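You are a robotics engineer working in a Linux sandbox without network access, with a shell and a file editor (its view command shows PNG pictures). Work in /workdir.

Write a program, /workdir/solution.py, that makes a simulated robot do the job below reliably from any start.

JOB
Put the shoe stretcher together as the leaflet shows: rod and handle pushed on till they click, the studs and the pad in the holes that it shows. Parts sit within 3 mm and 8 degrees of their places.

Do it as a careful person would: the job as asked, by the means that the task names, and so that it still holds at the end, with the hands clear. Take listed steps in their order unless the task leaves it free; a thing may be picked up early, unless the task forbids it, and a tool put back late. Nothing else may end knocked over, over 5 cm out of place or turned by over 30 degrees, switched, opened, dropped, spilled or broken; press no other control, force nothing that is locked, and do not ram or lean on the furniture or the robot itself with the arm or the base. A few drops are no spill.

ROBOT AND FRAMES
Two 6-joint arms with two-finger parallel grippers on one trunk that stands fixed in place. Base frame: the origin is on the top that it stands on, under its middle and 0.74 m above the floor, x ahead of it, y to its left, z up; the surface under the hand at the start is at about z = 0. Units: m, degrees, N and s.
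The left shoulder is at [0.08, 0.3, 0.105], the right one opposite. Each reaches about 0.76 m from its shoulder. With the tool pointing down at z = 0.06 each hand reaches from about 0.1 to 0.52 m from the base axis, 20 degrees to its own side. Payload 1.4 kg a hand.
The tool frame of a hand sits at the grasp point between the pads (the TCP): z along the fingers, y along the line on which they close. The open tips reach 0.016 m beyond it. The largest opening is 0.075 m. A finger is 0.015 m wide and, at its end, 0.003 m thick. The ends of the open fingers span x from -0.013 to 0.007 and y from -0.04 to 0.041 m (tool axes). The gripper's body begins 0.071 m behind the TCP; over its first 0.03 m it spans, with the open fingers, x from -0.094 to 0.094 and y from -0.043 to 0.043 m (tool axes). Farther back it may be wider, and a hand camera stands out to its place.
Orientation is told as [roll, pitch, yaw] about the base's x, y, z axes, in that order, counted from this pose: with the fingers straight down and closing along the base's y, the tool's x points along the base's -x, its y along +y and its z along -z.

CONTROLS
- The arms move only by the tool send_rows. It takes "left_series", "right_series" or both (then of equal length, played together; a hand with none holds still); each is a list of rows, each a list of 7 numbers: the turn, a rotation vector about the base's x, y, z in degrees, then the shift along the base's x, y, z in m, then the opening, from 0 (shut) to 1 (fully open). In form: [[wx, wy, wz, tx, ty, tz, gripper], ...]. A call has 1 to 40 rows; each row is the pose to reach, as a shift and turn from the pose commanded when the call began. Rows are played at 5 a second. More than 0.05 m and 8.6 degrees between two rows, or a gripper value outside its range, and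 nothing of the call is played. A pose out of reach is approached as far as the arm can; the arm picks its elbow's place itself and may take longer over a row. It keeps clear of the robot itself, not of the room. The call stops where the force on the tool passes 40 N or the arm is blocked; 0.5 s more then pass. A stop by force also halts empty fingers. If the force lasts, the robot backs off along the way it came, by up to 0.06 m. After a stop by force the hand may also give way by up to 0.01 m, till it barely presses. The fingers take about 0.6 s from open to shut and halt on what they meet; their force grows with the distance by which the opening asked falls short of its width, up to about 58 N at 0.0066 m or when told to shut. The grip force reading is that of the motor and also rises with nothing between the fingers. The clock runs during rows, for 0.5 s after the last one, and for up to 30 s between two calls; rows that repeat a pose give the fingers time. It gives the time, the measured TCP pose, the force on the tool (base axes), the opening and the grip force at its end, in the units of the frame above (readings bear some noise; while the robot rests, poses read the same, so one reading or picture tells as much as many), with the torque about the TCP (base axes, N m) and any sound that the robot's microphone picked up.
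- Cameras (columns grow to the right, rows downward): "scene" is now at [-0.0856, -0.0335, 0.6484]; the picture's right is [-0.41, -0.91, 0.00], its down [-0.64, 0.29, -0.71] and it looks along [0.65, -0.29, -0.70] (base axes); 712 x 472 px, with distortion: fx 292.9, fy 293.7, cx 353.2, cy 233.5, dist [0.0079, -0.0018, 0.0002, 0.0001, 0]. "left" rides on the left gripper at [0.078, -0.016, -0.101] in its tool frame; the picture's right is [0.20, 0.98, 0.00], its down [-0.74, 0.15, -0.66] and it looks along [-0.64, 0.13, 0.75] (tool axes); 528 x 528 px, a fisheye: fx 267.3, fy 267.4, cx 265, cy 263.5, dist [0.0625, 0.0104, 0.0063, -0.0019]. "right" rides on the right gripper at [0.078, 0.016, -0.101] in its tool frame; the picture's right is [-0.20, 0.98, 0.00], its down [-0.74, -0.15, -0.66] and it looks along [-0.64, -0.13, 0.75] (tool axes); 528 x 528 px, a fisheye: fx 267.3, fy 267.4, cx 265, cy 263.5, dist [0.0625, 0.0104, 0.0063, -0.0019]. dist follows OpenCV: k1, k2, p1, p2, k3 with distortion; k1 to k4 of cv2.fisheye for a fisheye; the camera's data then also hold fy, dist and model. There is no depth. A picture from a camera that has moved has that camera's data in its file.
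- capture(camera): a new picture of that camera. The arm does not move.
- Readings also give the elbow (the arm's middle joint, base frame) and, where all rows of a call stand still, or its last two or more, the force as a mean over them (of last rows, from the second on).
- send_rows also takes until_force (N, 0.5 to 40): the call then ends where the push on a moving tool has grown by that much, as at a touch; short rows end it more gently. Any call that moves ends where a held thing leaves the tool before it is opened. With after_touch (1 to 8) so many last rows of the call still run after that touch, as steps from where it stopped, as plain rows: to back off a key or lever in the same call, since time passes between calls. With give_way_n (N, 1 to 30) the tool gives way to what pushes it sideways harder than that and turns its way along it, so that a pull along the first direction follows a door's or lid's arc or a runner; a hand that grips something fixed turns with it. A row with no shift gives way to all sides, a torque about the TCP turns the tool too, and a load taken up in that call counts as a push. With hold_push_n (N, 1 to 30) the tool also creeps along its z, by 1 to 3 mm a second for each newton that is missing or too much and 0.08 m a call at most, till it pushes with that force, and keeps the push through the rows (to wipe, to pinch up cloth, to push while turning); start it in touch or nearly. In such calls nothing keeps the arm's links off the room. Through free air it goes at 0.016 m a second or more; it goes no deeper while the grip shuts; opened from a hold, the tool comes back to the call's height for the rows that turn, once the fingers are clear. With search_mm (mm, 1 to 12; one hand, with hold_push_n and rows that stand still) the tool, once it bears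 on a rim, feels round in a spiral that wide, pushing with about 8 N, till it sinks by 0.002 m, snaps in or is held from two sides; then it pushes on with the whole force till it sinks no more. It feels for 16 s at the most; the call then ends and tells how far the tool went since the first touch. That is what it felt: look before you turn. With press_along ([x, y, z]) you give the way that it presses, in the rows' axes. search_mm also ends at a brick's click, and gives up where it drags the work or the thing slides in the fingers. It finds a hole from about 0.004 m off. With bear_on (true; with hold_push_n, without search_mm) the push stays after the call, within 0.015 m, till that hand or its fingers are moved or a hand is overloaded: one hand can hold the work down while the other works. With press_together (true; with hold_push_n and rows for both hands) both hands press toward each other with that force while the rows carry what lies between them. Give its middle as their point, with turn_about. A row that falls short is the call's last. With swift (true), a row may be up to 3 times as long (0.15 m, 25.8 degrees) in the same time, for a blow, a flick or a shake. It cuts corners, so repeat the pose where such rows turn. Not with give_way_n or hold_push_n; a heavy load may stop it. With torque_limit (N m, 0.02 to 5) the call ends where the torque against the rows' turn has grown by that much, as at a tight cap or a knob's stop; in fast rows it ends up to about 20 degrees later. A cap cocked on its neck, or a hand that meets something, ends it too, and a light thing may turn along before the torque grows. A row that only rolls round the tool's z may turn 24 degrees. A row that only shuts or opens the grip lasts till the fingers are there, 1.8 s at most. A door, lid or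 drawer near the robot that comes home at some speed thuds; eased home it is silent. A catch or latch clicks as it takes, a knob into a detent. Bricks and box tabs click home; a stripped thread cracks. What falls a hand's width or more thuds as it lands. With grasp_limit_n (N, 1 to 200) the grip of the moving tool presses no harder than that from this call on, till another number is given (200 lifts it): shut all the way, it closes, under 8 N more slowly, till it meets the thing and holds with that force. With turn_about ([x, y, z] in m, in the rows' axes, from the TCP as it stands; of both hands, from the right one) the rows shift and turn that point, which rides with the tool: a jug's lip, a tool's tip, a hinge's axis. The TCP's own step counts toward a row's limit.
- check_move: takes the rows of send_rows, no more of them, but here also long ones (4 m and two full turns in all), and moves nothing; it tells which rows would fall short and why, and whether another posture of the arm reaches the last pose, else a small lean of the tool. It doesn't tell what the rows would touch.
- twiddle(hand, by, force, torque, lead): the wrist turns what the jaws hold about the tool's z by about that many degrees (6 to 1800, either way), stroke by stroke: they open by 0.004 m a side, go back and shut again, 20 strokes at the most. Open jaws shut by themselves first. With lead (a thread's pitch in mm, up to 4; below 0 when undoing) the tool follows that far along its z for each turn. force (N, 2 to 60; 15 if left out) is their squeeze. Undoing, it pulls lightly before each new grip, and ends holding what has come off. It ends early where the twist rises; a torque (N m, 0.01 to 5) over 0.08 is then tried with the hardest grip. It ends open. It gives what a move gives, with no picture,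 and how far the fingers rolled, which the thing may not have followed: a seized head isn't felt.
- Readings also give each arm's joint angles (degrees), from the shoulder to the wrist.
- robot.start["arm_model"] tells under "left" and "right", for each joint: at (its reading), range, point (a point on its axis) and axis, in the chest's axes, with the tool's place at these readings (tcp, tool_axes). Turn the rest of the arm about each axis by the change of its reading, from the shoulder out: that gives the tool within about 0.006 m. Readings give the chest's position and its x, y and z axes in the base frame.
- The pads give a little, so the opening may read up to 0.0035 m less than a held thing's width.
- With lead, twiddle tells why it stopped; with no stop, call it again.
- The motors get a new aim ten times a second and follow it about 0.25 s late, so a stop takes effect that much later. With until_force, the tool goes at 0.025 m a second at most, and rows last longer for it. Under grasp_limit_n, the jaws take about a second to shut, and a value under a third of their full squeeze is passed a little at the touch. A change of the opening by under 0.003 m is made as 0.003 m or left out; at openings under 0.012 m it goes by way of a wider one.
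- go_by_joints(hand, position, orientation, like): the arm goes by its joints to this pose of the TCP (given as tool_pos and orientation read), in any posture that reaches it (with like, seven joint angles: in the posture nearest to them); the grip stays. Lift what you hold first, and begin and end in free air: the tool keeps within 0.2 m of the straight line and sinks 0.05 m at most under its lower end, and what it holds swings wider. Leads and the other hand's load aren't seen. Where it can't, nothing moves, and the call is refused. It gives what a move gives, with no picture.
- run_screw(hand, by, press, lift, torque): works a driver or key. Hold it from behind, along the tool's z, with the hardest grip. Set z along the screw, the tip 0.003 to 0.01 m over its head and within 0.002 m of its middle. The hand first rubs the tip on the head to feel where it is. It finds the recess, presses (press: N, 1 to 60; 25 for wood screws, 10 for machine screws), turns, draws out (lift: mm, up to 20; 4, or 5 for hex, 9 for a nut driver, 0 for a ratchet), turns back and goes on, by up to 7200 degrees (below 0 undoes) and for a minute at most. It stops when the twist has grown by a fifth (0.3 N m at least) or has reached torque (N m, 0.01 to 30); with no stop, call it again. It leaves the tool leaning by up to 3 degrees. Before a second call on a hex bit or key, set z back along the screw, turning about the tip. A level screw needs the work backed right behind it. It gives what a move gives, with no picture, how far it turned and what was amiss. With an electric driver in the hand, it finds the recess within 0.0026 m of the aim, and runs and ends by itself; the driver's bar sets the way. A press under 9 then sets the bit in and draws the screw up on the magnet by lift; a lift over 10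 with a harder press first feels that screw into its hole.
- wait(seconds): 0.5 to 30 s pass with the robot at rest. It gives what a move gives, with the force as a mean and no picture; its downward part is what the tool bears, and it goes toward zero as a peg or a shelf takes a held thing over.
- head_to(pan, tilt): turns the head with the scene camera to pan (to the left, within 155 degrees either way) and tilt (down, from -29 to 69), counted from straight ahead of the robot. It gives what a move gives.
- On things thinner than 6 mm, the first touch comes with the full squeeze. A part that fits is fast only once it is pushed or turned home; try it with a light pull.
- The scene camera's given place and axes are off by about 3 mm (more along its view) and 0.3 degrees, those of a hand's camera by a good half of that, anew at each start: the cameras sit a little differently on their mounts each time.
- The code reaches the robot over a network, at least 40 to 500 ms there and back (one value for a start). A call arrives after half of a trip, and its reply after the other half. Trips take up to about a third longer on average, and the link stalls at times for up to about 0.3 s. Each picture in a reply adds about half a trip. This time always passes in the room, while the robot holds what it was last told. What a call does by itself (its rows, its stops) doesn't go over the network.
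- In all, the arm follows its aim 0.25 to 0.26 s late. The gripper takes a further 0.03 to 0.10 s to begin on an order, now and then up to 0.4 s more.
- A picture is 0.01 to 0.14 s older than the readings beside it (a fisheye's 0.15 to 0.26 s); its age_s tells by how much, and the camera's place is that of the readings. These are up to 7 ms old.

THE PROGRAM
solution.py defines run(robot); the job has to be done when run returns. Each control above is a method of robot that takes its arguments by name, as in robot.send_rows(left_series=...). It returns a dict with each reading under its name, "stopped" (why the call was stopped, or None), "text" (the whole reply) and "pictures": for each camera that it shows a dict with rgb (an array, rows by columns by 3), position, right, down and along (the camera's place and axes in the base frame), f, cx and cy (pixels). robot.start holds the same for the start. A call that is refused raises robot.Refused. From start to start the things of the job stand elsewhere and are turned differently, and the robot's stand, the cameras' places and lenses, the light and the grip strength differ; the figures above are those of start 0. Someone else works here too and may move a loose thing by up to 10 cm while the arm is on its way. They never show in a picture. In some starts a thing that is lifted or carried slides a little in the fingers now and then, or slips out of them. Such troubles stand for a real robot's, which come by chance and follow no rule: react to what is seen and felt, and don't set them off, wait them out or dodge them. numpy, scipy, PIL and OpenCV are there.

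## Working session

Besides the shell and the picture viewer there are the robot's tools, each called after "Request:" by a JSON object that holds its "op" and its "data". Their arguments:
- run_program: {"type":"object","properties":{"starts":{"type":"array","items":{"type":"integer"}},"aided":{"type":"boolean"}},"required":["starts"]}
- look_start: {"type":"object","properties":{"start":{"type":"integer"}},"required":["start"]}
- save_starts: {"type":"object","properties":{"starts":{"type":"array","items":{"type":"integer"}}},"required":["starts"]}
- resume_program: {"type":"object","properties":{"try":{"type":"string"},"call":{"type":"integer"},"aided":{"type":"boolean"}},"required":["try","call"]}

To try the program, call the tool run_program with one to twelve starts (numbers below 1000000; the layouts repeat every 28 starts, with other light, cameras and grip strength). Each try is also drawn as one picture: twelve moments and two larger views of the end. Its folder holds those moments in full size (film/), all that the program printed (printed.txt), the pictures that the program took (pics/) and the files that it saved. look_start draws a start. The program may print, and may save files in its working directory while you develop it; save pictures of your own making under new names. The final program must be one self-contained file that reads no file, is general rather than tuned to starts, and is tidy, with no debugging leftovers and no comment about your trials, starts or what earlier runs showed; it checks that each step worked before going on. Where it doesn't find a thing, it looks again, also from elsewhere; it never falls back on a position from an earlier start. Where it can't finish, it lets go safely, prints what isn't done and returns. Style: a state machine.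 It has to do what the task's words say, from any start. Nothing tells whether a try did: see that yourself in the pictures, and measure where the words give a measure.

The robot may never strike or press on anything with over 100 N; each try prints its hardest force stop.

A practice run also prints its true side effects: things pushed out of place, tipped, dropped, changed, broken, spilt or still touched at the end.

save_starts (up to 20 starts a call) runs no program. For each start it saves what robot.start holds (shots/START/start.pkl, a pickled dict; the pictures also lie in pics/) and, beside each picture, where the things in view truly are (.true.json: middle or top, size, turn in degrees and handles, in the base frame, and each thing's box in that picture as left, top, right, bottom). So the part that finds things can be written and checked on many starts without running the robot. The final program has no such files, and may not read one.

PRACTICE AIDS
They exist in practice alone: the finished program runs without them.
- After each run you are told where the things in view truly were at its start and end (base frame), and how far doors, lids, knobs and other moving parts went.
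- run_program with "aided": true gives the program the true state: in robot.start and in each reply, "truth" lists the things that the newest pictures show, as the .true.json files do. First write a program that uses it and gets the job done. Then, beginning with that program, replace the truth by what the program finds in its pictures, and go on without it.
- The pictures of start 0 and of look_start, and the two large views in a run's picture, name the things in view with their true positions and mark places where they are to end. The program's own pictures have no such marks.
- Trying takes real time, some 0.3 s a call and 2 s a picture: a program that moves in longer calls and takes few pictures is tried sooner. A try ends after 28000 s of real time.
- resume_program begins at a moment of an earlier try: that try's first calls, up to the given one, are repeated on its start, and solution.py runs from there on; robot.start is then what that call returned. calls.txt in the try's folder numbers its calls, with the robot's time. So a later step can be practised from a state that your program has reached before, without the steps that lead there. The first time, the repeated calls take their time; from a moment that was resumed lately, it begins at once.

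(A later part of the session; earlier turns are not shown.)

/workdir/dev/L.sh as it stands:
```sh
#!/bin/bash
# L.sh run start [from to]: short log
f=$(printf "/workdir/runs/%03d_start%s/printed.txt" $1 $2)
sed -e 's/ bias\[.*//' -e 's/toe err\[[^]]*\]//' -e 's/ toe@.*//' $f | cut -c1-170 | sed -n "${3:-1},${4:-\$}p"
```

View /workdir/runs/031_start595/film.png

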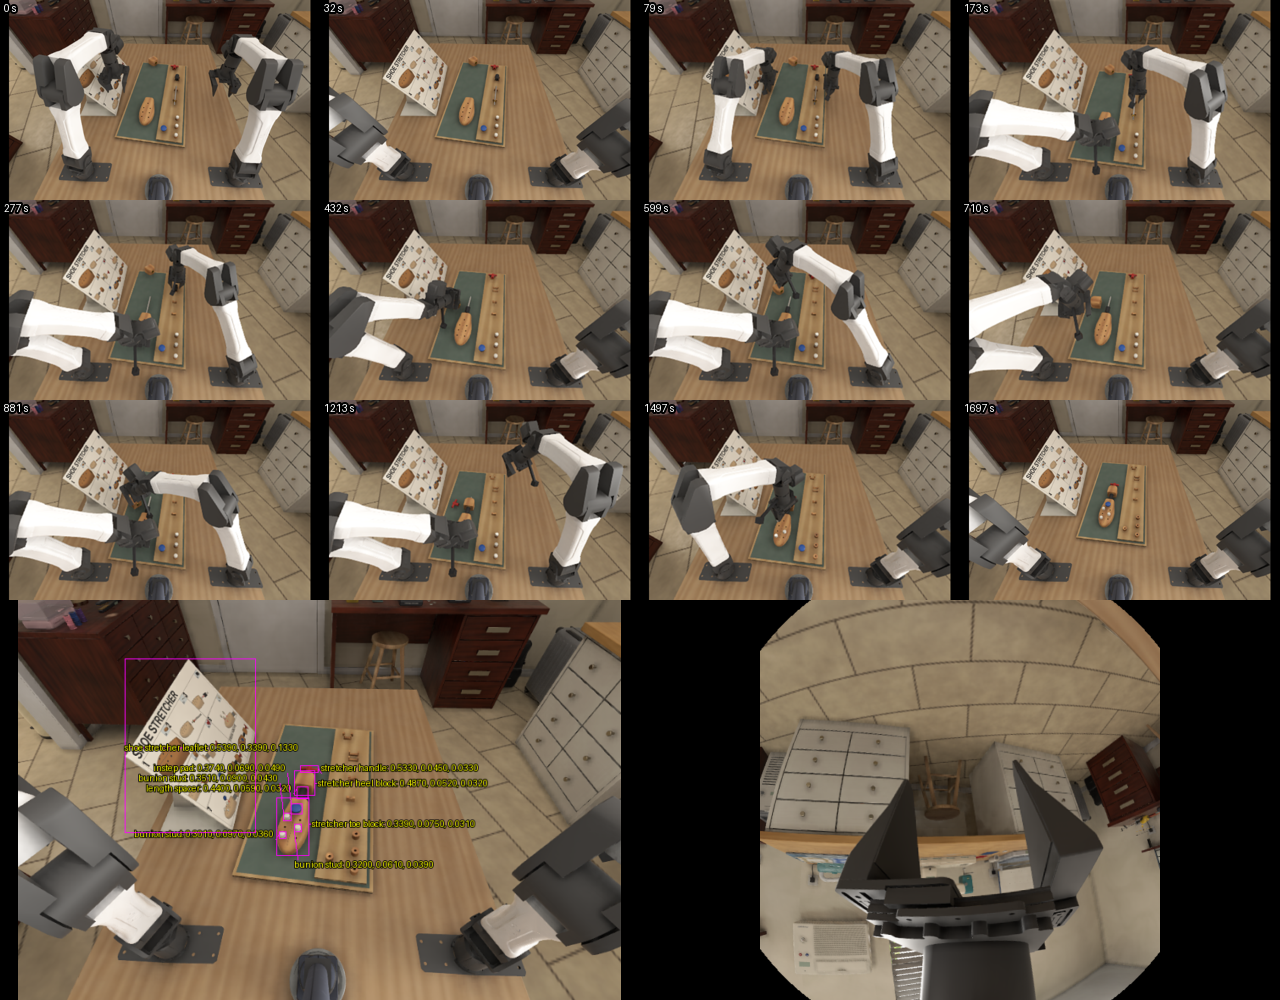

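```bash
cd /workdir && dev/L.sh 31 595 112 345 | cut -c1-150
```

```text
  look 48 [134] r spacer 0.75/16 | spacer err[5.1 1.9 -0. ]  off[2.5 0.4 -0.1] tilt[0.3 0.2]
   exert r 6deg [-5.   1.3  0.3] F [ 7.1  0.7 -1. ] l 1deg [ 1.3 -0.3  0.5] F [-4.6  0.6  6.9]
   exert l 0deg [-0.3 -0.4  0.3] F [-1.7 -0.4 -0.6] r 0deg [ 3.4 -0.8  0.3] F [ 1.4  0.4 -0.7]
  look 49 [137] r spacer 0.88/16 | spacer err[4.6 1.4 0.1]  off[1.2 0.3 0.1] tilt[0.3 -0.1]
LET_GO spacer [call 137, 545 s, clock 339]
CHECK spacer [call 139, 553 s, clock 344]
  look 50 [140] r spacer 0.97/37 | spacer err[4.8 1.5 0.8]  off[-0. -0.2 -0.2] tilt[-0.1 -0.1]
CHOOSE spacer [call 140, 555 s, clock 344]
PLAN heel [call 140, 555 s, clock 344]
   plan cost 13.3
      left c 2.2 g 0.5 [27.2  0.  11. ] tilt 55 q [-13  64  39  29  25  20] at [303.8  99.9] yaw -129
      left c 1.1 g 0.5 [27.2  0.  11. ] tilt 55 q [-27  12 125  -7 -17 -12] at [ 70.  137.3] yaw -90
      left c 0.9 g 0.2 [30.  0.  2.] tilt 20 q [-19  41  66  71  20  76] at [ 70.  137.3] yaw -90
      left c 5.4 g 0.2 [30.  0.  2.] tilt 20 q [-35  27  90  49  -8 -26] at [-26.2  37.2] yaw -2
MAKE_ROOM heel [call 140, 556 s, clock 344]
TAKE heel [call 146, 580 s, clock 365]
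  look 51 [150] l heel 0.84/116 | heel err[6.4 -1.3 0.3]  miss[-6.8 2.7 -67.7]
  look 52 [152] l heel 0.44/90 | heel err[6.4 -1.1 0.4]  miss[2.6 -1.2 -32.7]
   followed heel [-0.1 -0.1 -5.9  2.3 -3.  -0.1]
  look 53 [154] l heel 0.64/99 | heel err[6.8 -2.2 0.3]  miss[-2.3 -2.4 -20.9]
  look 54 [156] l heel 0.47/106 | heel err[8. -3.3 0.3]  miss[-3.2 -1.6 -6.5]
  TROUBLE the left hand can't reach its goal
   closed 75.0 for 54.5
RECOVER heel [call 156, 602 s, clock 392]
CHOOSE heel [call 157, 604 s, clock 395]
PLAN heel [call 157, 604 s, clock 395]
   plan cost 15.2
      left c 2.3 g 0.5 [27.2  0.  11. ] tilt 60 q [-12  64  40  25  34  23] at [307.  96.] yaw -136
      left c 2.3 g 0.5 [27.2  0.  11. ] tilt 60 q [-26  -4 148 -20  -5  -2] at [  7.1 136.3] yaw -105
      left c 0.3 g 0.2 [30.  0.  2.] tilt 20 q [-22  28  87  67  21  89] at [  7.1 136.3] yaw -105
      left c 5.6 g 0.2 [30.  0.  2.] tilt 20 q [-35  27  90  49  -8 -25] at [-26.5  37.2] yaw -2
MAKE_ROOM heel [call 157, 606 s, clock 395]
TAKE heel [call 157, 606 s, clock 395]
   followed rack [0.  0.  0.2 2.6 1.8 0. ]
   followed heel [-0.1  0.1  0.1 -0.5 -4.2 -0.1]
  look 55 [160] l heel 0.81/128 | heel err[8.9 -6.3 0.3]  miss[13.5 3.6 -55.6]
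  look 56 [162] l rack 0.68/91 heel 0.75/81 | heel err[8.9 -6.4 0.3]  miss[1.7 0.9 -34.1]
  look 57 [164] l heel 0.70/90 handle 0.72/36 | heel err[8.9 -6.2 0.3]  miss[0.5 0.6 -17.8]
  look 58 [166] l heel 0.71/96 | heel err[8.7 -5.7 0.4]  miss[-0.5 -0.1 -0.1]
  look 59 [169] l heel 0.77/77 | heel err[9.2 -3.5 0.2] 
   closed 54.3 for 54.5
PLAN heel [call 169, 630 s, clock 420]
   plan cost 12.3
      left c 0.0 g 0.0 [27.2  0.  11. ] tilt 59 q [-12  65  33  32  34  23] at [301.2  93.2] yaw -136
      left c 2.2 g 0.0 [27.2  0.  11. ] tilt 60 q [-26  -5 147 -20  -4  -2] at [  7.1 136.3] yaw -105
      left c 0.4 g 0.0 [20.  0.  2.] tilt 20 q [-20  28  87  68  21  91] at [  7.1 136.3] yaw -105
      left c 5.8 g 0.0 [20.  0.  2.] tilt 20 q [-35  25  92  48  -9 -26] at [-26.5  37.2] yaw -2
MAKE_ROOM heel [call 169, 631 s, clock 420]
PUT_DOWN heel [call 169, 631 s, clock 420]
  look 60 [171] l rack 0.00/14 heel 0.72/92 handle 0.43/21 | heel err[9.2 -0.7 0.2] 
   followed heel [ 1.8  5.5 -0.3  0.5 -0.1  2.2]
  look 61 [173] l heel 0.75/92 | heel err[10.8 -1.7 -1. ] 
   [174] send_rows !! stopped in row 13 (left hand): the arm was blocked (hand on something outside); the commanded pose is now the measured one
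  TROUBLE stopped in row 13 (left hand): the arm was blocked (hand on something outside); the commanded pose is now the measured one
RECOVER heel [call 174, 658 s, clock 438]
CHOOSE heel [call 174, 658 s, clock 438]
PLAN heel [call 174, 658 s, clock 438]
   plan cost 16.3
      left c 0.0 g 0.0 [27.2  0.  11. ] tilt 65 q [-28  -5 152 -29  -7  -1] at [  7.5 135.6] yaw -106
      left c 4.5 g 0.0 [27.2  0.  11. ] tilt 65 q [-12  -1 148 -25  34  20] at [ 19.3 129.3] yaw -135
      left c 0.1 g 0.0 [20.  0.  2.] tilt 10 q [-34  23  98  60  -9 108] at [ 19.3 129.3] yaw -135
      left c 0.1 g 0.0 [20.  0.  2.] tilt 10 q [-14  29  89  66  11 -83] at [-7.1 83.7] yaw 75
      right c 0.9 g 0.2 [30.  0.  2.] tilt 30 q [ 51  50  52  49  -8 -15] at [-7.1 83.7] yaw 75
      right c 2.9 g 0.2 [30.  0.  2.] tilt 30 q [53 42 65 56 27 57] at [-26.3  37.6] yaw -1
MAKE_ROOM heel [call 174, 659 s, clock 438]
PUT_DOWN heel [call 174, 659 s, clock 438]
   followed heel [-0.3 -5.1  0.9 -0.4 -0.1 -1.5]
  look 62 [176] l toe 0.51/39 heel 0.71/92 rod 0.68/25 | heel err[7.4 -0.9 0.5] 
  look 63 [178] l toe 0.51/43 heel 0.65/80 | heel err[7.8 -0.8 0.3] 
  look 64 [182] l toe 0.36/50 heel 0.71/80 spacer 0.70/46 | heel err[8.4 -2.1 0.3]  miss[-13.9 -0.6 -56.6]
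CHOOSE heel [call 182, 685 s, clock 457]
PLAN heel [call 182, 685 s, clock 457]
   plan cost 7.3
      left c 0.2 g 0.0 [20.  0.  2.] tilt 10 q [-34  23  97  60  -9 111] at [ 22.6 126.2] yaw -138
      left c 0.1 g 0.0 [20.  0.  2.] tilt 10 q [-14  29  89  66  11 -83] at [-7.1 83.7] yaw 75
      right c 0.9 g 0.2 [30.  0.  2.] tilt 30 q [ 51  50  52  49  -8 -15] at [-7.1 83.7] yaw 75
      right c 2.9 g 0.2 [30.  0.  2.] tilt 30 q [53 42 65 56 27 57] at [-26.   37.1] yaw -1
MAKE_ROOM heel [call 182, 686 s, clock 457]
TAKE heel [call 182, 686 s, clock 457]
  look 65 [186] l heel 0.76/132 | heel err[6.3 1. 0.9]  miss[-3.3 7.6 -65.9]
  look 66 [188] l heel 0.76/90 spacer 0.59/39 | heel err[6.4 1. 0.9]  miss[1.9 3.2 -38.7]
  look 67 [190] l toe 0.73/11 heel 0.77/100 spacer 0.61/31 | heel err[6.5 1.1 0.9]  miss[-0.3 -0.4 -18.4]
  look 68 [192] l heel 0.89/112 left 0.40/21 | heel err[6.6 1.2 1. ]  miss[-0.1 -1.2 -0.3]
  look 69 [195] l heel 0.88/98 spacer 0.51/37 | heel err[6.8 1.2 0.5] 
   closed 51.3 for 52.0
PLAN heel [call 195, 713 s, clock 491]
   plan cost 7.1
      left c 0.0 g 0.0 [20.  0.  2.] tilt 10 q [-33  23  92  68  -9 105] at [ 17.  133.1] yaw -133
      left c 0.1 g 0.0 [20.  0.  2.] tilt 9 q [-15  29  89  66  11 -84] at [-7.1 83.7] yaw 75
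      right c 0.9 g 0.2 [30.  0.  2.] tilt 30 q [ 51  51  52  49  -8 -15] at [-7.1 83.7] yaw 75
      right c 2.9 g 0.2 [30.  0.  2.] tilt 30 q [53 42 65 56 27 57] at [-26.3  37.1] yaw -2
MAKE_ROOM heel [call 195, 714 s, clock 491]
PUT_DOWN heel [call 195, 714 s, clock 491]
  look 70 [198] l heel 0.82/92 | heel err[8. 0.8 0.6] 
  look 71 [200] l heel 0.87/97 | heel err[7.7 0.4 0.3] 
  look 72 [204] l heel 0.86/139 | heel err[7.5 1.3 -0.3]  miss[4.1 -0.7 -55.9]
CHOOSE heel [call 204, 744 s, clock 517]
PLAN heel [call 204, 744 s, clock 517]
   plan cost 4.1
      right c 1.0 g 0.2 [30.  0.  2.] tilt 29 q [ 51  52  50  51  -8 -16] at [-7.6 83.6] yaw 76
      right c 2.9 g 0.2 [30.  0.  2.] tilt 30 q [53 42 65 56 27 57] at [-27.   37.2] yaw -1
MAKE_ROOM heel [call 204, 744 s, clock 517]
  look 73 [210] l heel 0.89/54 handle 0.60/10 | heel err[7.4 1. 0. ]  miss[505.1 -14.6 -493.3]
  look 74 [212] l heel 0.83/54 handle 0.69/13 | heel err[7.4 0.9 0.1]  miss[504. -15.3 -494.2]
  look 75 [214] l heel 0.95/56 | heel err[7.4 0.8 0.1]  miss[503.8 -15. -494.5]
  look 76 [216] l heel 0.88/49 | heel err[7.3 0.9 -0.1]  miss[505.3 -14.6 -493. ]
  look 77 [219] l heel 0.88/25 | heel err[7.3 0.9 -0.1]  miss[505.6 -14.3 -492.8]
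TAKE heel [call 219, 779 s, clock 560]
  look 78 [223] r heel 0.94/87 | heel err[7.5 1.1 0. ]  miss[-1.6 2.6 -65.8]
  look 79 [225] r heel 0.98/97 | heel err[7.5 1.1 0.1]  miss[-1.1 1. -35.9]
  look 80 [227] r heel 0.95/105 | heel err[7.5 1.1 0.2]  miss[0.8 -0.7 -18. ]
  look 81 [229] r heel 0.94/119 | heel err[7.4 1.1 0.2]  miss[-0.6 -1.5 -0.6]
  look 82 [232] r heel 0.89/117 | heel err[6.6 1.5 0.6] 
   closed 51.2 for 52.0
MAKE_ROOM heel [call 232, 809 s, clock 592]
LINE_UP heel [call 232, 809 s, clock 592]
   [233] send_rows !! stopped in row 7 (right hand): the held thing left the tool; the commanded pose is now the measured one
  TROUBLE stopped in row 7 (right hand): the held thing left the tool; the commanded pose is now the measured one
RECOVER heel [call 233, 813 s, clock 596]
CHOOSE heel [call 235, 816 s, clock 599]
FIND heel [call 235, 816 s, clock 599]
  look 83 [236] s board 0.60/143 toe 0.62/21 heel 0.33/30 LOST['heel'] | heel err[-65.6 -30. 85.9] 
  look 84 [238] r heel 0.00/103 LOST['heel'] | heel err[-65.7 -29.8 86. ] 
  search heel True err[6.7 1.5 -0.2] 85 [238] r heel 0.00/103 | heel err[6.7 1.5 -0.2] 
CHOOSE heel [call 238, 827 s, clock 603]
PLAN heel [call 238, 827 s, clock 603]
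   plan cost 8.3
      left c 0.1 g 0.0 [20.  0.  2.] tilt 20 q [-31  42  71  65 -19 106] at [119.3 137.1] yaw -130
      left c 0.1 g 0.0 [20.  0.  2.] tilt 20 q [-10  25  98  58  21 -94] at [ 0.  82.8] yaw 90
      right c 0.5 g 0.2 [30.  0.  2.] tilt 40 q [ 47  44  67  35 -22 -29] at [ 0.  82.8] yaw 90
      right c 3.5 g 0.2 [30.  0.  2.] tilt 40 q [56 37 77 45 36 57] at [-26.6  37.2] yaw -1
MAKE_ROOM heel [call 238, 828 s, clock 603]
TAKE heel [call 244, 846 s, clock 629]
  look 86 [249] l heel 0.85/130 | heel err[6.3 0.5 0.3]  miss[5.8 0.8 -66.3]
  look 87 [251] l heel 0.73/89 | heel err[6.4 0.6 0.2]  miss[-0.8 -0.4 -35.7]
  look 88 [253] l heel 0.73/100 | heel err[6.4 0.6 0.2]  miss[-0.3 0.6 -16.4]
  look 89 [255] l heel 0.75/110 left 0.46/30 | heel err[6.5 0.6 0.2]  miss[-0.5 -0.4 -0.4]
  look 90 [258] l heel 0.68/93 | heel err[6.7 0.6 0.3] 
   closed 51.2 for 52.0
PLAN heel [call 258, 884 s, clock 665]
   plan cost 7.7
      left c 0.0 g 0.0 [20.  0.  2.] tilt 20 q [-31  42  66  71 -19 107] at [116.3 137.6] yaw -130
      left c 0.1 g 0.0 [20.  0.  2.] tilt 19 q [-10  25  98  58  20 -95] at [ 0.  82.8] yaw 90
      right c 0.5 g 0.2 [30.  0.  2.] tilt 40 q [ 48  44  67  35 -22 -29] at [ 0.  82.8] yaw 90
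      right c 3.0 g 0.2 [30.  0.  2.] tilt 40 q [56 38 76 45 36 57] at [-27.2  36.9] yaw -1
MAKE_ROOM heel [call 258, 885 s, clock 665]
PUT_DOWN heel [call 258, 885 s, clock 665]
   followed heel [ 0.2  0.5  0.2 -2.  -0.   4.9]
  look 91 [261] l heel 0.67/89 | heel err[6.6 1.2 0.7] 
  look 92 [263] l heel 0.61/79 | heel err[6.5 1.2 0.9] 
  look 93 [267] l heel 0.85/131 | heel err[6.4 1. -0.3]  miss[6.2 -0.8 -64.2]
CHOOSE heel [call 267, 922 s, clock 692]
PLAN heel [call 267, 922 s, clock 692]
   plan cost 5.1
      right c 0.5 g 0.2 [30.  0.  2.] tilt 39 q [ 48  44  66  37 -21 -29] at [ 0.6 82.4] yaw 90
      right c 3.6 g 0.2 [30.  0.  2.] tilt 40 q [56 38 76 45 36 57] at [-27.1  37. ] yaw -1
MAKE_ROOM heel [call 267, 923 s, clock 692]
  look 94 [273] l heel 0.73/55 | heel err[6.5 0.9 0.1]  miss[396. 158.5 -562.1]
  look 95 [275] l heel 0.70/53 handle 0.69/16 | heel err[6.6 0.8 0.2]  miss[395. 158.1 -562.8]
  look 96 [277] l heel 0.77/61 | heel err[6.6 0.8 0.2]  miss[394.7 158.2 -563. ]
  look 97 [279] l heel 0.70/53 | heel err[6.5 0.8 0. ]  miss[396.7 158.1 -561.8]
  look 98 [282] l heel 0.77/22 | heel err[6.5 0.8 -0. ]  miss[397.2 158.1 -561.3]
TAKE heel [call 282, 963 s, clock 736]
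  look 99 [286] r heel 0.97/137 | heel err[6.7 0.8 0.1]  miss[1.6 0. -64.2]
  look 100 [288] r heel 0.85/103 | heel err[6.7 0.8 0.2]  miss[-0.1 -0.3 -34.1]
  look 101 [290] r heel 0.91/114 | heel err[6.7 0.8 0.2]  miss[2.7 -0.5 -17.8]
  look 102 [292] r heel 0.98/113 | heel err[6.6 0.8 0.2]  miss[0.4 -0.3 0.3]
  look 103 [295] r heel 0.95/134 | heel err[6.7 1.1 -0.2] 
   closed 51.3 for 52.0
MAKE_ROOM heel [call 295, 995 s, clock 768]
LINE_UP heel [call 295, 995 s, clock 768]
   followed heel [ 0.4 -2.7  1.  12.1  0.3  3.1]
  look 104 [299] r heel 0.79/89 | heel err[5.7 0.3 2.1]  off[85.4 -4. 7.7] tilt[-1.3 3. ]
   exert l 3deg [-4.5  3.5 -3.9] F [-0.5 -0.1  8.9]
  look 105 [302] r heel 0.89/100 | heel err[7.3 0.3 2. ]  off[87.4 2. 4.1] tilt[0.6 -0.2]
PLAN heel [call 302, 1028 s, clock 790]
   plan cost 8.9
      right c 0.0 g 0.0 [30.  0.  2.] tilt 37 q [46 53 46 56 29 45] at [60.7 37.4] yaw -1
      right c 0.5 g 0.0 [30.  0.  2.] tilt 37 q [54 44 65 35  9 12] at [-19.3  90.7] yaw 45
      right c 0.5 g 0.2 [30.  0.  2.] tilt 40 q [54 40 75 26 10 13] at [-19.3  90.7] yaw 45
      right c 3.1 g 0.2 [30.  0.  2.] tilt 40 q [56 38 76 45 36 57] at [-26.7  37.3] yaw -1
MAKE_ROOM heel [call 302, 1029 s, clock 790]
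   exert l 0deg [ 1.5 -1.1  0.7] F [ 0.   1.3 -1.7]
PUT_DOWN heel [call 306, 1056 s, clock 803]
  look 106 [308] r heel 0.88/124 | heel err[6.2 0.6 1.9] 
  look 107 [310] r heel 0.82/136 | heel err[6.4 -0.1 2. ] 
  look 108 [314] r heel 0.99/91 | heel err[5.9 0.5 0.8]  miss[-2.1 0.7 -58.8]
CHOOSE heel [call 314, 1084 s, clock 822]
PLAN heel [call 314, 1084 s, clock 822]
   plan cost 5.0
      right c 0.8 g 0.2 [30.  0.  2.] tilt 41 q [54 40 76 24 10 12] at [-16.2  94.8] yaw 46
      right c 3.1 g 0.2 [30.  0.  2.] tilt 40 q [56 38 76 45 36 57] at [-26.5  37. ] yaw -1
MAKE_ROOM heel [call 314, 1085 s, clock 822]
  look 109 [320] l heel 0.90/58 | heel err[6. 0.6 0.7]  miss[324.3 -350.5 -528.7]
  look 110 [322] l heel 0.92/63 handle 0.43/14 | heel err[6.1 0.6 0.7]  miss[324. -349.5 -529.6]
  look 111 [324] l heel 0.97/65 | heel err[6.1 0.7 0.5]  miss[326.9 -349. -528.3]
  look 112 [326] l heel 0.81/59 | heel err[6.1 0.8 0.4]  miss[327.9 -347.6 -529. ]
  look 113 [329] l heel 0.91/33 | heel err[6.2 0.9 0.3]  miss[328.2 -347.7 -528.7]
TAKE heel [call 329, 1120 s, clock 864]
  look 114 [333] r heel 0.99/94 | heel err[6.3 0.8 0.3]  miss[-0.7 0.9 -63.3]
  look 115 [335] r heel 0.90/108 | heel err[6.3 0.8 0.3]  miss[-1.3 1.7 -35.2]
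  look 116 [337] r heel 0.90/118 | heel err[6.3 0.8 0.3]  miss[-0.7 -0.7 -19.6]
  look 117 [339] r heel 0.90/125 | heel err[6.3 0.8 0.3]  miss[-1.6 -0.2 -1.8]
  look 118 [341] r heel 0.90/118 | heel err[6.2 0.8 0.3]  miss[-2.1 -0.6 -0.6]
  look 119 [343] r heel 0.98/105 | heel err[6.2 0.7 0.3]  miss[1.3 -0.3 1.2]
  look 120 [346] r heel 0.88/128 | heel err[6.8 1.1 0.8] 
   closed 51.3 for 52.0
MAKE_ROOM heel [call 346, 1161 s, clock 905]
LINE_UP heel [call 346, 1161 s, clock 905]
   followed heel [-0.1 -3.9  0.1  2.9  0.1  3.6]
  look 121 [349] r heel 0.97/125 | heel err[5.3 0.7 1.7]  off[91.6 -0.3 16.9] tilt[-0.1 3.8]
   exert l 3deg [-4.4  3.2 -3.4] F [-0.6  0.1  9.8]
  look 122 [352] r heel 0.96/96 | heel err[5.7 0.9 2. ]  off[86.4 1.3 3.2] tilt[0.6 -0.3]
PLAN heel [call 352, 1193 s, clock 924]
   plan cost 8.8
      right c 0.0 g 0.0 [30.  0.  2.] tilt 34 q [45 54 46 58 27 47] at [60.5 35.3] yaw -1
      right c 0.4 g 0.0 [30.  0.  2.] tilt 35 q [54 45 64 37  9 13] at [-19.3  90.7] yaw 45
      right c 0.5 g 0.2 [30.  0.  2.] tilt 40 q [54 40 75 26 10 13] at [-19.3  90.7] yaw 45
      right c 3.0 g 0.2 [30.  0.  2.] tilt 40 q [56 38 76 45 36 57] at [-25.9  36.6] yaw -2
MAKE_ROOM heel [call 352, 1194 s, clock 924]
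   exert l 0deg [ 2.4 -1.2  1.7] F [ 0.2  0.1 -0.2]
PUT_DOWN heel [call 357, 1223 s, clock 939]
  look 123 [359] r heel 0.89/123 | heel err[5.4 0.5 1.6] 
  look 124 [361] r heel 0.86/130 | heel err[6.4 0.5 1.9] 
  look 125 [365] r heel 0.98/91 | heel err[6. 0.9 0.7]  miss[-1.5 -0.8 -58.7]
CHOOSE heel [call 365, 1254 s, clock 958]
PLAN heel [call 365, 1254 s, clock 958]
   plan cost 4.9
      right c 0.8 g 0.2 [30.  0.  2.] tilt 31 q [54 49 54 46  8 13] at [-17.3  93.4] yaw 45
      right c 2.9 g 0.2 [30.  0.  2.] tilt 30 q [52 42 65 57 27 57] at [-26.4  36.2] yaw -2
MAKE_ROOM heel [call 365, 1256 s, clock 958]
  look 126 [371] l heel 0.89/62 | heel err[6.1 1.1 0.6]  miss[406.7 -361.2 -459.4]
  look 127 [373] l heel 0.88/60 handle 0.71/14 | heel err[6.1 1.1 0.6]  miss[406.6 -360.4 -460.2]
  look 128 [375] l heel 0.91/64 | heel err[6.1 1.2 0.4]  miss[408.5 -359.7 -459.2]
```

```bash
cd /workdir; dev/L.sh 31 597 17 112 | cut -c1-190
```

```text
      right c 2.0 g 0.0 [80.  0.  0.] tilt 18 q [-4 28 90 46 -6 45] at [-88.3  40.3] yaw 0
MAKE_ROOM rod [call 13, 36 s, clock 30]
  look 8 [18] l rod 0.78/27 | rod err[2.5 0.2 -1. ]  miss[29.2 -242. -193.8]
  look 9 [20] l rod 0.88/25 | rod err[2.5 0.4 -1. ]  miss[29.1 -242.1 -193.8]
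  look 10 [22] l rod 0.88/17 | rod err[2.5 0.5 -1. ]  miss[29.3 -242.2 -193.7]
  look 11 [24] l rod 0.90/20 | rod err[2.5 0.5 -1. ]  miss[29.2 -241.9 -193.1]
  look 12 [27] l rod 0.62/29 | rod err[2.4 0.4 -0.9]  miss[29.2 -241.8 -193. ]
TAKE rod [call 27, 70 s, clock 67]
  look 13 [30] r rod 0.85/94 | rod err[2.5 -0.5 -0.9]  miss[3.6 -0.1 -64.3]
  look 14 [32] r rod 0.93/108 spacer 0.70/20 | rod err[2.5 -0.5 -1. ]  miss[0.8 -0.5 -34.7]
  look 15 [34] r rod 0.89/115 | rod err[2.6 -0.6 -1. ]  miss[-0. 0.2 -17.7]
  look 16 [36] r rod 0.78/129 | rod err[2.6 -0.6 -1. ]  miss[-0.8 0.7 -0.2]
  look 17 [39] r rod 0.92/156 | rod err[1.9 -0.4 -1.6] 
   closed 7.0 for 8.0
MAKE_ROOM rod [call 39, 94 s, clock 90]
LINE_UP rod [call 39, 94 s, clock 90]
  look 18 [41] r toe 0.73/75 rod 0.90/156 | rod err[2.3 -0.3 -1.6]  off[41. 1.1 19.6] tilt[-0.7 1.4]
   exert l 7deg [-6.5  0.6 -7. ] F [ 1.1 -1.3  9.5]
  look 19 [44] r toe 0.62/86 rod 0.86/156 | rod err[3.4 -0.9 -1.9]  off[30. -1.9 -3.5] tilt[0.2 -0.3]
  look 20 [46] r toe 0.66/70 rod 0.86/157 | rod err[2.2 -0.2 -1.9]  off[26.2 -0. 0.4] tilt[0.3 -0.2]
ENGAGE rod [call 46, 121 s, clock 106]
  look 21 [48] r rod 0.94/113 | rod err[2.3 -0.5 -1.9]  off[10.3 0.2 -0.8] tilt[-0.6 -0.1]
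SEAT rod [call 48, 135 s, clock 112]
  look 22 [50] r rod 0.95/82 | rod err[3. -0.8 -2. ]  off[1.9 -0. -1.3] tilt[-0.4 0.2]
   exert r 7deg [-6.8 -1.1 -0.5] F [ 4.1 -0.2 -0.8] l 3deg [1.5 1.3 1. ] F [-5.8  0.7  8.2]
   exert r 10deg [-1.3  0.1  0.4] F [ 6.1 -0.1 -2.7] l 3deg [0.4 0.6 0.2] F [-7.6  0.9  8.9]
   exert r 13deg [-3.1 -0.2 -0.2] F [ 7.7 -0.2 -1.1] l 5deg [-1.2  0.6  0.1] F [-11.5   0.4   9.4]
   exert r 16deg [-1.3 -0.3 -0.2] F [10.  -0.5 -1.5] l 7deg [0.3 0.3 0. ] F [-12.4   0.4  11.4]
   exert r 20deg [-1.1  0.2  0.4] F [16.3  0.6 -0.3] l 9deg [ 0.1 -0.1 -0.2] F [-15.8   1.2  12. ]
   [56] send_rows !! right hand out of reach, approached as far as the arm can: row 2 (row 2: the arm would meet the other arm; short by 0.003 m and 1.0 degrees)
   [57] send_rows !! stopped in row 13 (left hand): the held thing left the tool; the commanded pose is now the measured one
   exert l 0deg [ 0.3 -3.1  3.2] F [ 2.5 -0.9  0.8] r 0deg [12.5  1.5  0.5] F [-0.2 -1.4 -1.5]
  look 23 [59] r rod 0.93/83 | rod err[2.8 -0.8 -2.1]  off[2. -0.3 -0.5] tilt[0.3 -0.5]
LET_GO rod [call 59, 179 s, clock 129]
CHECK rod [call 61, 187 s, clock 133]
  look 24 [62] r rod 0.95/122 | rod err[2.7 -1.6 1.9]  off[1.4 -0. -0. ] tilt[-0.1 -0. ]
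  TROUBLE the rod has not gone home
RECOVER rod [call 62, 189 s, clock 133]
CHOOSE rod [call 62, 189 s, clock 133]
PLAN rod [call 62, 189 s, clock 133]
   plan cost 4.9
      right c 1.6 g 0.6 [50.  0.  0.] tilt 10 q [ 3 32 81 61  7 51] at [-91.7  40.3] yaw -0
      right c 1.6 g 0.6 [50.  0.  0.] tilt 10 q [ 3 32 81 61  7 51] at [-91.7  40.3] yaw -0
MAKE_ROOM rod [call 62, 191 s, clock 133]
TAKE rod [call 62, 191 s, clock 133]
  look 25 [65] r rod 0.91/97 | rod err[2.2 -1.2 1.6]  off[1.4 0. -0.1] tilt[0. -0.2]
  look 26 [67] r rod 0.88/100 | rod err[2.3 -1.2 1.5]  off[1.4 0. -0.2] tilt[0. -0.3]
  look 27 [69] r rod 0.95/91 | rod err[2.3 -1.2 1.4]  off[1.4 0.1 -0.2] tilt[0. -0.3]
  look 28 [71] r rod 0.83/90 | rod err[2.3 -1.1 1.4]  off[1.5 0.1 -0.2] tilt[0.1 -0.3]
   closed 6.6 for 8.0
SEAT rod [call 72, 237 s, clock 154]
   exert l 7deg [-3.3  0.1 -4.3] F [ 0.8 -1.   9.8]
   exert r 6deg [-5.8 -0.6 -0.3] F [3.8 0.5 1. ] l 3deg [1.5 1.2 0.9] F [-5.7  0.5  8.9]
   exert r 9deg [-1.1 -0.2 -0.2] F [ 6.1 -0.5 -0. ] l 3deg [ 0.3 -0.1  0.6] F [-5.  -0.2 10.7]
   exert r 12deg [-1.1  0.  -0.1] F [10.   0.6  0.9] l 5deg [ 0.4  0.4 -0.1] F [-9.   0.4 10.4]
   exert r 15deg [-1.   0.  -0.2] F [11.3 -0.2  0.3] l 7deg [0.2 0.5 0. ] F [-10.   -1.2  12.5]
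   [78] send_rows !! right hand out of reach, approached as far as the arm can: row 1 (row 1: the arm would meet the other arm; short by 0.004 m and 1.0 degrees)
   exert l 0deg [-0.7 -1.4  1.5] F [-1.1  0.4  0.1] r 0deg [ 7.5 -0.4  0.6] F [0.9 2.3 1.1]
  look 29 [80] r rod 0.80/10 | rod err[2.1 -1.2 0.7]  off[1.2 -0.3 -0.1] tilt[0.8 -0.9]
LET_GO rod [call 80, 264 s, clock 164]
CHECK rod [call 82, 273 s, clock 168]
  look 30 [83] r rod 0.98/56 | rod err[1.7 -0.6 2. ]  off[1.1 0.1 -0. ] tilt[0.1 -0. ]
  TROUBLE the rod has not gone home
RECOVER rod [call 83, 274 s, clock 168]
CHOOSE rod [call 83, 274 s, clock 168]
PLAN rod [call 83, 274 s, clock 168]
   plan cost 5.5
      right c 2.4 g 0.0 [80.  0.  0.] tilt 41 q [ -2   9 124   5   0  54] at [-94.3  40.5] yaw -1
      right c 2.4 g 0.0 [80.  0.  0.] tilt 41 q [ -2   9 124   5   0  54] at [-94.3  40.5] yaw -1
MAKE_ROOM rod [call 83, 277 s, clock 168]
TAKE rod [call 83, 277 s, clock 168]
  look 31 [86] r rod 0.93/75 | rod err[1.3 -1.9 1.3]  off[1.3 0. -0.3] tilt[-0.2 -0.4]
  look 32 [88] r rod 0.93/67 | rod err[1.5 -2. 1.1]  off[1.3 -0. -0.3] tilt[-0.3 -0.5]
  look 33 [90] r rod 0.94/65 | rod err[0.8 -1.3 1.1]  off[1.3 -0. -0.3] tilt[-0.3 -0.5]
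  look 34 [92] r rod 0.85/59 | rod err[1. -1.4 1.1]  off[1.3 -0. -0.3] tilt[-0.3 -0.5]
   closed 6.6 for 8.0
SEAT rod [call 93, 326 s, clock 190]
   exert l 7deg [-1.9 -0.2 -2.8] F [ 0.5 -1.3  9.3]
   exert r 5deg [-2.8  1.  -0.9] F [4.5 1.2 0.7] l 3deg [1.2 0.8 0.7] F [-5.3 -0.5  8.2]
   exert r 8deg [-1.4 -0.  -0.3] F [8.  1.5 0.8] l 3deg [0.6 0.1 0.4] F [-8.4  0.9  8.6]
   exert r 11deg [-1.9 -0.6 -1.2] F [9.4 0.2 0.1] l 5deg [0.6 0.1 0.2] F [-10.3   0.9   9.6]
   exert r 13deg [-1.1  0.1 -0.2] F [12.4  0.6  0.3] l 7deg [ 0.3  0.1 -0.1] F [-11.2   0.5  11.8]
   exert r 16deg [-1.1  0.1 -0.4] F [17.3  0.8  0.1] l 9deg [0.2 0.2 0. ] F [-12.7  -0.1  13.5]
   exert r 19deg [-1.2 -0.6 -0.4] F [17.9  0.6 -0.7] l 11deg [ 0.3  0.1 -0. ] F [-14.6  -1.1  16.2]
   [101] send_rows !! heard: snap
   exert r 21deg [-2.1  0.5  1.6] F [21.6 -0.2  2. ] l 12deg [ 0.3  0.  -0.3] F [-19.6  -0.   16.5]
   [102] send_rows !! stopped in row 12 (left hand): the held thing left the tool; the commanded pose is now the measured one
   exert l 0deg [-1.3 -1.3  1.9] F [-2.4  0.6 -1. ] r 0deg [ 9.9 -0.3  3.9] F [-1.6 -2.8 -0.5]
  look 35 [104] r rod 1.00/14 | rod err[0.9 -1.8 1. ]  off[-0.3 -1.2 1.6] tilt[0.3 -0.5]
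LET_GO rod [call 104, 366 s, clock 204]
CHECK rod [call 106, 373 s, clock 208]
  look 36 [107] r rod 1.00/69 | rod err[1. -1.5 -0.2]  off[-0. -0.1 -0.1] tilt[-0. -0.1]
CHOOSE rod [call 107, 374 s, clock 208]
PLAN spacer [call 107, 374 s, clock 208]
   plan cost 4.3
      right c 0.4 g 0.0 [19.8  0.   0. ] tilt 20 q [-23  39  70  53   6  23] at [116. -99.] yaw 0
```

```bash
cd /workdir && dev/L.sh 31 615 236 300 | cut -c1-170; echo; dev/L.sh 31 600 285 330 | cut -c1-170
```

```text
  look 107 [302] l handle 1.00/122 | handle err[-1.2 -1.1 0.3]  miss[-1.4 -0.6 -1.3]
  look 108 [304] l handle 1.00/123 | handle err[-1.2 -1.1 0.3]  miss[-0.9 -0.1 -1.3]
  look 109 [307] l handle 1.00/104 | handle err[-1.5 -0.7 0.1] 
   closed 52.8 for 53.6
MAKE_ROOM handle [call 307, 961 s, clock 716]
LINE_UP handle [call 307, 961 s, clock 716]
  look 110 [309] l rod 0.27/15 handle 1.00/105 | handle err[-1.7 -0.7 -0.2]  off[35. 0.3 18.7] tilt[-0.1 0.5]
   exert r 3deg [-4.7 -2.1 -5.7] F [ 0.5 -1.7  8.2]
  look 111 [312] l handle 1.00/83 | handle err[-1.4 -1. 0.3]  off[30.2 -0.2 -4.6] tilt[-0.3 -0.5]
  look 112 [314] l handle 1.00/85 | handle err[-1.4 -0.3 -0. ]  off[26.7 0.5 -0.1] tilt[0.2 0.1]
ENGAGE handle [call 314, 988 s, clock 729]
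  look 113 [316] l spacer 0.66/29 handle 1.00/43 | handle err[-1.3 -1. -0.5]  off[8.3 0.1 -0.5] tilt[0.2 -0. ]
SEAT handle [call 316, 1004 s, clock 734]
  look 114 [318] l spacer 0.59/21 handle 0.97/36 | handle err[-1.4 -0.3 -0.4]  off[0.7 -0.2 -0.5] tilt[-0.3 0.2]
   exert l 7deg [-4.8 -0.6 -0.9] F [ 5.8 -1.3 -0.7] r 3deg [ 2.7 -1.3  0.3] F [-5.8 -3.4  6.6]
   exert l 11deg [-1.2  0.1  0. ] F [ 9.1 -0.5 -1. ] r 4deg [ 0.9 -0.   0. ] F [-6.8 -2.1  6.5]
   exert l 15deg [-1.1  0.2 -0.4] F [10.   0.2 -0.7] r 6deg [ 0.6 -0.4  0.2] F [-8.2 -0.7  8.4]
   exert l 18deg [-1.3 -0.1  0.2] F [13.8 -0.6 -1.4] r 8deg [ 0.5 -0.3 -0.2] F [-11.2  -2.5   8.9]
   exert l 22deg [-1.2 -0.2 -0.6] F [16.7 -0.9 -0.3] r 10deg [ 0.7 -0.6 -0.2] F [-13.7  -0.8  10.6]
   exert l 26deg [-1.4 -0.2 -0.6] F [19.4  0.2 -0.5] r 12deg [ 0.5 -0.2 -0.1] F [-15.4  -0.3  14.7]
   [325] send_rows !! stopped in row 14 (right hand): the held thing left the tool; the commanded pose is now the measured one
   exert l 0deg [8.5 1.9 4.3] F [ 2.1 -0.9 -0.1] r 0deg [-4.5  2.3  2.8] F [-1.2 -3.  -0.8]
  look 115 [327] l spacer 0.49/17 handle 1.00/42 | handle err[-0.8 -0.6 -0.5]  off[-0.4 0.5 1.5] tilt[-0.6 -0.2]
LET_GO handle [call 327, 1046 s, clock 750]
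CHECK handle [call 330, 1060 s, clock 757]
  look 116 [331] l spacer 0.60/19 handle 1.00/53 | handle err[-2.9 -0.2 0.9]  off[-0.1 -0.1 -0.1] tilt[-0.1 -0. ]
  TROUBLE the handle has not gone home
RECOVER handle [call 331, 1062 s, clock 757]
CHOOSE handle [call 331, 1062 s, clock 757]
PLAN handle [call 331, 1062 s, clock 757]
   plan cost 6.2
      left c 2.6 g 0.0 [25.8  0.   0. ] tilt 25 q [-30  25  93  38 -12 -28] at [24.6 49.6] yaw 3
      left c 2.6 g 0.0 [25.8  0.   0. ] tilt 25 q [-30  25  93  38 -12 -28] at [24.6 49.6] yaw 3
MAKE_ROOM handle [call 331, 1062 s, clock 757]
TAKE handle [call 331, 1062 s, clock 757]
  look 117 [334] l spacer 0.50/13 handle 1.00/51 | handle err[-2.8 -0.1 1. ]  off[0. -0.1 -0. ] tilt[-0. -0.]
  look 118 [336] l spacer 0.59/19 handle 1.00/51 | handle err[-2.6 -0.1 0.9]  off[0.1 -0.2 -0.1] tilt[-0.1 -0. ]
  look 119 [338] l handle 0.98/52 | handle err[-2.5 -0.2 0.8]  off[0.2 -0.2 -0.1] tilt[-0.1 -0.1]
  look 120 [340] l handle 1.00/34 | handle err[-2.3 -0.2 0.7]  off[0.3 -0.3 -0.2] tilt[-0.1 -0.1]
   closed 52.8 for 53.6
SEAT handle [call 341, 1104 s, clock 776]
   exert r 3deg [-2.  -0.4 -3.6] F [-1.3 -2.4  8.6]
   exert l 7deg [-4.3 -1.2 -1.1] F [ 5.9 -0.9  1.7] r 3deg [ 2.  -0.6  0.5] F [-5.1 -0.2  8.6]
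   exert l 11deg [-1.  -0.1 -0.3] F [ 7.6  0.2 -0.2] r 4deg [ 0.8 -0.4 -0.1] F [-6.4 -0.   9.6]
   exert l 14deg [-1.4  0.1 -0.4] F [9.8 0.7 0.1] r 6deg [ 0.7 -0.2 -0.2] F [-9.2  0.5  9.3]
   exert l 18deg [-1.2 -0.  -0.2] F [12.3 -0.2 -0.3] r 8deg [ 0.5 -0.4 -0.2] F [-11.7  -2.1  10.2]
   exert l 22deg [-1.3 -0.  -0.3] F [15.  -0.9  1. ] r 10deg [ 0.9 -0.4 -0. ] F [-15.2  -1.6  11.4]
   exert l 25deg [-1.2 -0.4 -0.1] F [19.4 -0.5  0.9] r 12deg [ 0.5 -0.4  0.2] F [-17.2  -0.2  13.8]
   [349] send_rows !! left hand out of reach, approached as far as the arm can: row 2 (row 2: the arm would meet the other arm; short by 0.009 m and 2.0 degrees) | heard:
   exert l 0deg [9.4 3.3 2.4] F [-1.1 -0.2  0.7] r 0deg [-4.6  3.3  2.1] F [-0.5  0.7  0.7]
  look 121 [351] l handle 0.88/26 | handle err[-2.8 -0.9 0.2]  off[-1.4 1. 0.3] tilt[0.5 -0.5]
LET_GO handle [call 351, 1139 s, clock 789]
   [354] send_rows !! stopped in row 4 (right hand): the held thing left the tool; the commanded pose is now the measured one
CHECK handle [call 355, 1154 s, clock 797]
  look 122 [356] l handle 1.00/50 | handle err[-2.1 -0.2 0.1]  off[0.1 -0.1 0.1] tilt[-0.1 0. ]
CHOOSE handle [call 356, 1155 s, clock 797]
PLAN stud1 [call 356, 1155 s, clock 797]
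   plan cost 0.0
      left c 0.0 g 0.0 [3.7 0.  0. ] tilt 2 q [-75  27  88  62   0  92] at [-190.5 -117.2] yaw 141
      left c 0.0 g 0.0 [3.7 0.  0. ] tilt 0 q [-51   4 117  58   2 -22] at [-196.4   54.9] yaw -23
MAKE_ROOM stud1 [call 356, 1155 s, clock 797]
TAKE stud1 [call 361, 1176 s, clock 818]
  look 123 [365] l stud1 1.00/29 | stud1 err[-1.4 -0.8 -0.5]  miss[2.1 -2.9 -63.3]
  look 124 [367] l stud1 1.00/31 | stud1 err[-1.5 -0.9 -0.5]  miss[0.2 0.1 -33.6]
  look 125 [369] l stud1 1.00/35 | stud1 err[-1.6 -0.9 -0.6]  miss[0.3 -0.1 -17.5]

   exert l 22deg [-1.8  0.2 -0.2] F [14.   0.4 -0.4] r 10deg [ 0.5 -0.2 -0.2] F [-13.1  -0.9  10.7]
   exert l 0deg [6.6 0.9 1.8] F [-0.5 -0.2 -1.1] r 0deg [-3.2  1.4  1.8] F [-2.1 -1.7 -0.8]
  look 127 [364] l handle 1.00/34 | handle err[1.6 -2.3 -0. ]  off[-1.5 0.5 0.1] tilt[0.2 -0.2]
LET_GO handle [call 364, 1287 s, clock 877]
   [367] send_rows !! stopped in row 4 (right hand): the held thing left the tool; the commanded pose is now the measured one
CHECK handle [call 368, 1306 s, clock 886]
  look 128 [369] l handle 1.00/54 | handle err[2.2 -2.4 -0.3]  off[-0.2 -0.2 -0.3] tilt[-0.1 -0.1]
CHOOSE handle [call 369, 1308 s, clock 886]
PLAN stud1 [call 369, 1308 s, clock 886]
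   plan cost 0.0
      left c 0.0 g 0.0 [3.7 0.  0. ] tilt 2 q [ -62   25   90   64   -2 -104] at [-193.9 -116.6] yaw 157
      left c 0.0 g 0.0 [3.7 0.  0. ] tilt 0 q [-47   5 115  60  -1 -31] at [-191.8   57.2] yaw -174
MAKE_ROOM stud1 [call 369, 1308 s, clock 886]
   [372] send_rows !! right hand out of reach, approached as far as the arm can: row 2 (row 2: the arm would meet the other arm; short by 0.005 m and 0.0 degrees)
  TROUBLE the arms are in each other's way
RECOVER stud1 [call 372, 1322 s, clock 898]
CHOOSE stud1 [call 377, 1343 s, clock 921]
PLAN stud1 [call 377, 1343 s, clock 921]
   plan cost 0.1
      right c 0.0 g 0.0 [3.7 0.  0. ] tilt 2 q [ 67   2 120  58   1 -99] at [-193.9 -116.6] yaw 157
      right c 0.1 g 0.0 [3.7 0.  0. ] tilt 0 q [ 64  34  75  70  -1 106] at [-191.8   57.2] yaw -174
MAKE_ROOM stud1 [call 377, 1343 s, clock 921]
TAKE stud1 [call 377, 1343 s, clock 921]
  look 129 [381] r stud1 1.00/29 | stud1 err[2.7 -2.7 -0.5]  miss[-1.1 -2.2 -63.6]
  look 130 [383] r stud1 1.00/33 | stud1 err[2.7 -2.8 -0.5]  miss[-0.2 -0.6 -35.4]
  look 131 [385] r stud1 1.00/35 | stud1 err[2.6 -2.8 -0.5]  miss[-0.3 0.3 -17.1]
  look 132 [387] r stud1 0.97/37 | stud1 err[2.6 -2.8 -0.5]  miss[-0. -0.6 0.7]
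  look 133 [390] r stud1 1.00/23 | stud1 err[3.3 -3.3 -0.2] 
   closed 14.3 for 16.0
MAKE_ROOM stud1 [call 390, 1372 s, clock 951]
LINE_UP stud1 [call 390, 1372 s, clock 951]
  look 134 [393] r stud1 0.78/23 | stud1 err[1.8 -2.5 0.4]  off[42. 1.3 2.9] tilt[0.9 1.1]
  look 135 [395] r stud1 0.83/23 | stud1 err[2. -2.1 0.4]  off[24. -1.3 -0.4] tilt[0.6 0.4]
  look 136 [397] r stud1 0.78/23 | stud1 err[2.1 -2.4 0.1]  off[18.6 1.5 -0.8] tilt[-0.3 0.1]
  look 137 [399] r stud1 0.78/23 | stud1 err[1.7 -2.4 0.1]  off[16.6 -0.6 -0.1] tilt[0.2 -0. ]
ENGAGE stud1 [call 399, 1403 s, clock 975]
  look 138 [401] r stud1 0.76/17 | stud1 err[2. -2.5 0.3]  off[0.8 0.2 0.5] tilt[-0.1 -0. ]
SEAT stud1 [call 401, 1413 s, clock 981]
   exert r 4deg [-2.6 -1.5  0.7] F [12.5 -2.1  2.8]
   exert r 0deg [ 2.8  1.3 -1.2] F [-0.7 -2.3  1.8]
  look 139 [404] r stud1 0.71/17 | stud1 err[2.4 -2.6 0.6]  off[1.2 0.2 0.1] tilt[-0.2 -0.2]
LET_GO stud1 [call 404, 1421 s, clock 985]
CHECK stud1 [call 406, 1426 s, clock 990]
  look 140 [407] r stud1 1.00/33 | stud1 err[1.6 -2.6 0.5]  off[1.1 0.1 -0.1] tilt[0.3 -0. ]
CHOOSE stud1 [call 407, 1427 s, clock 990]
PLAN stud2 [call 407, 1427 s, clock 990]
```

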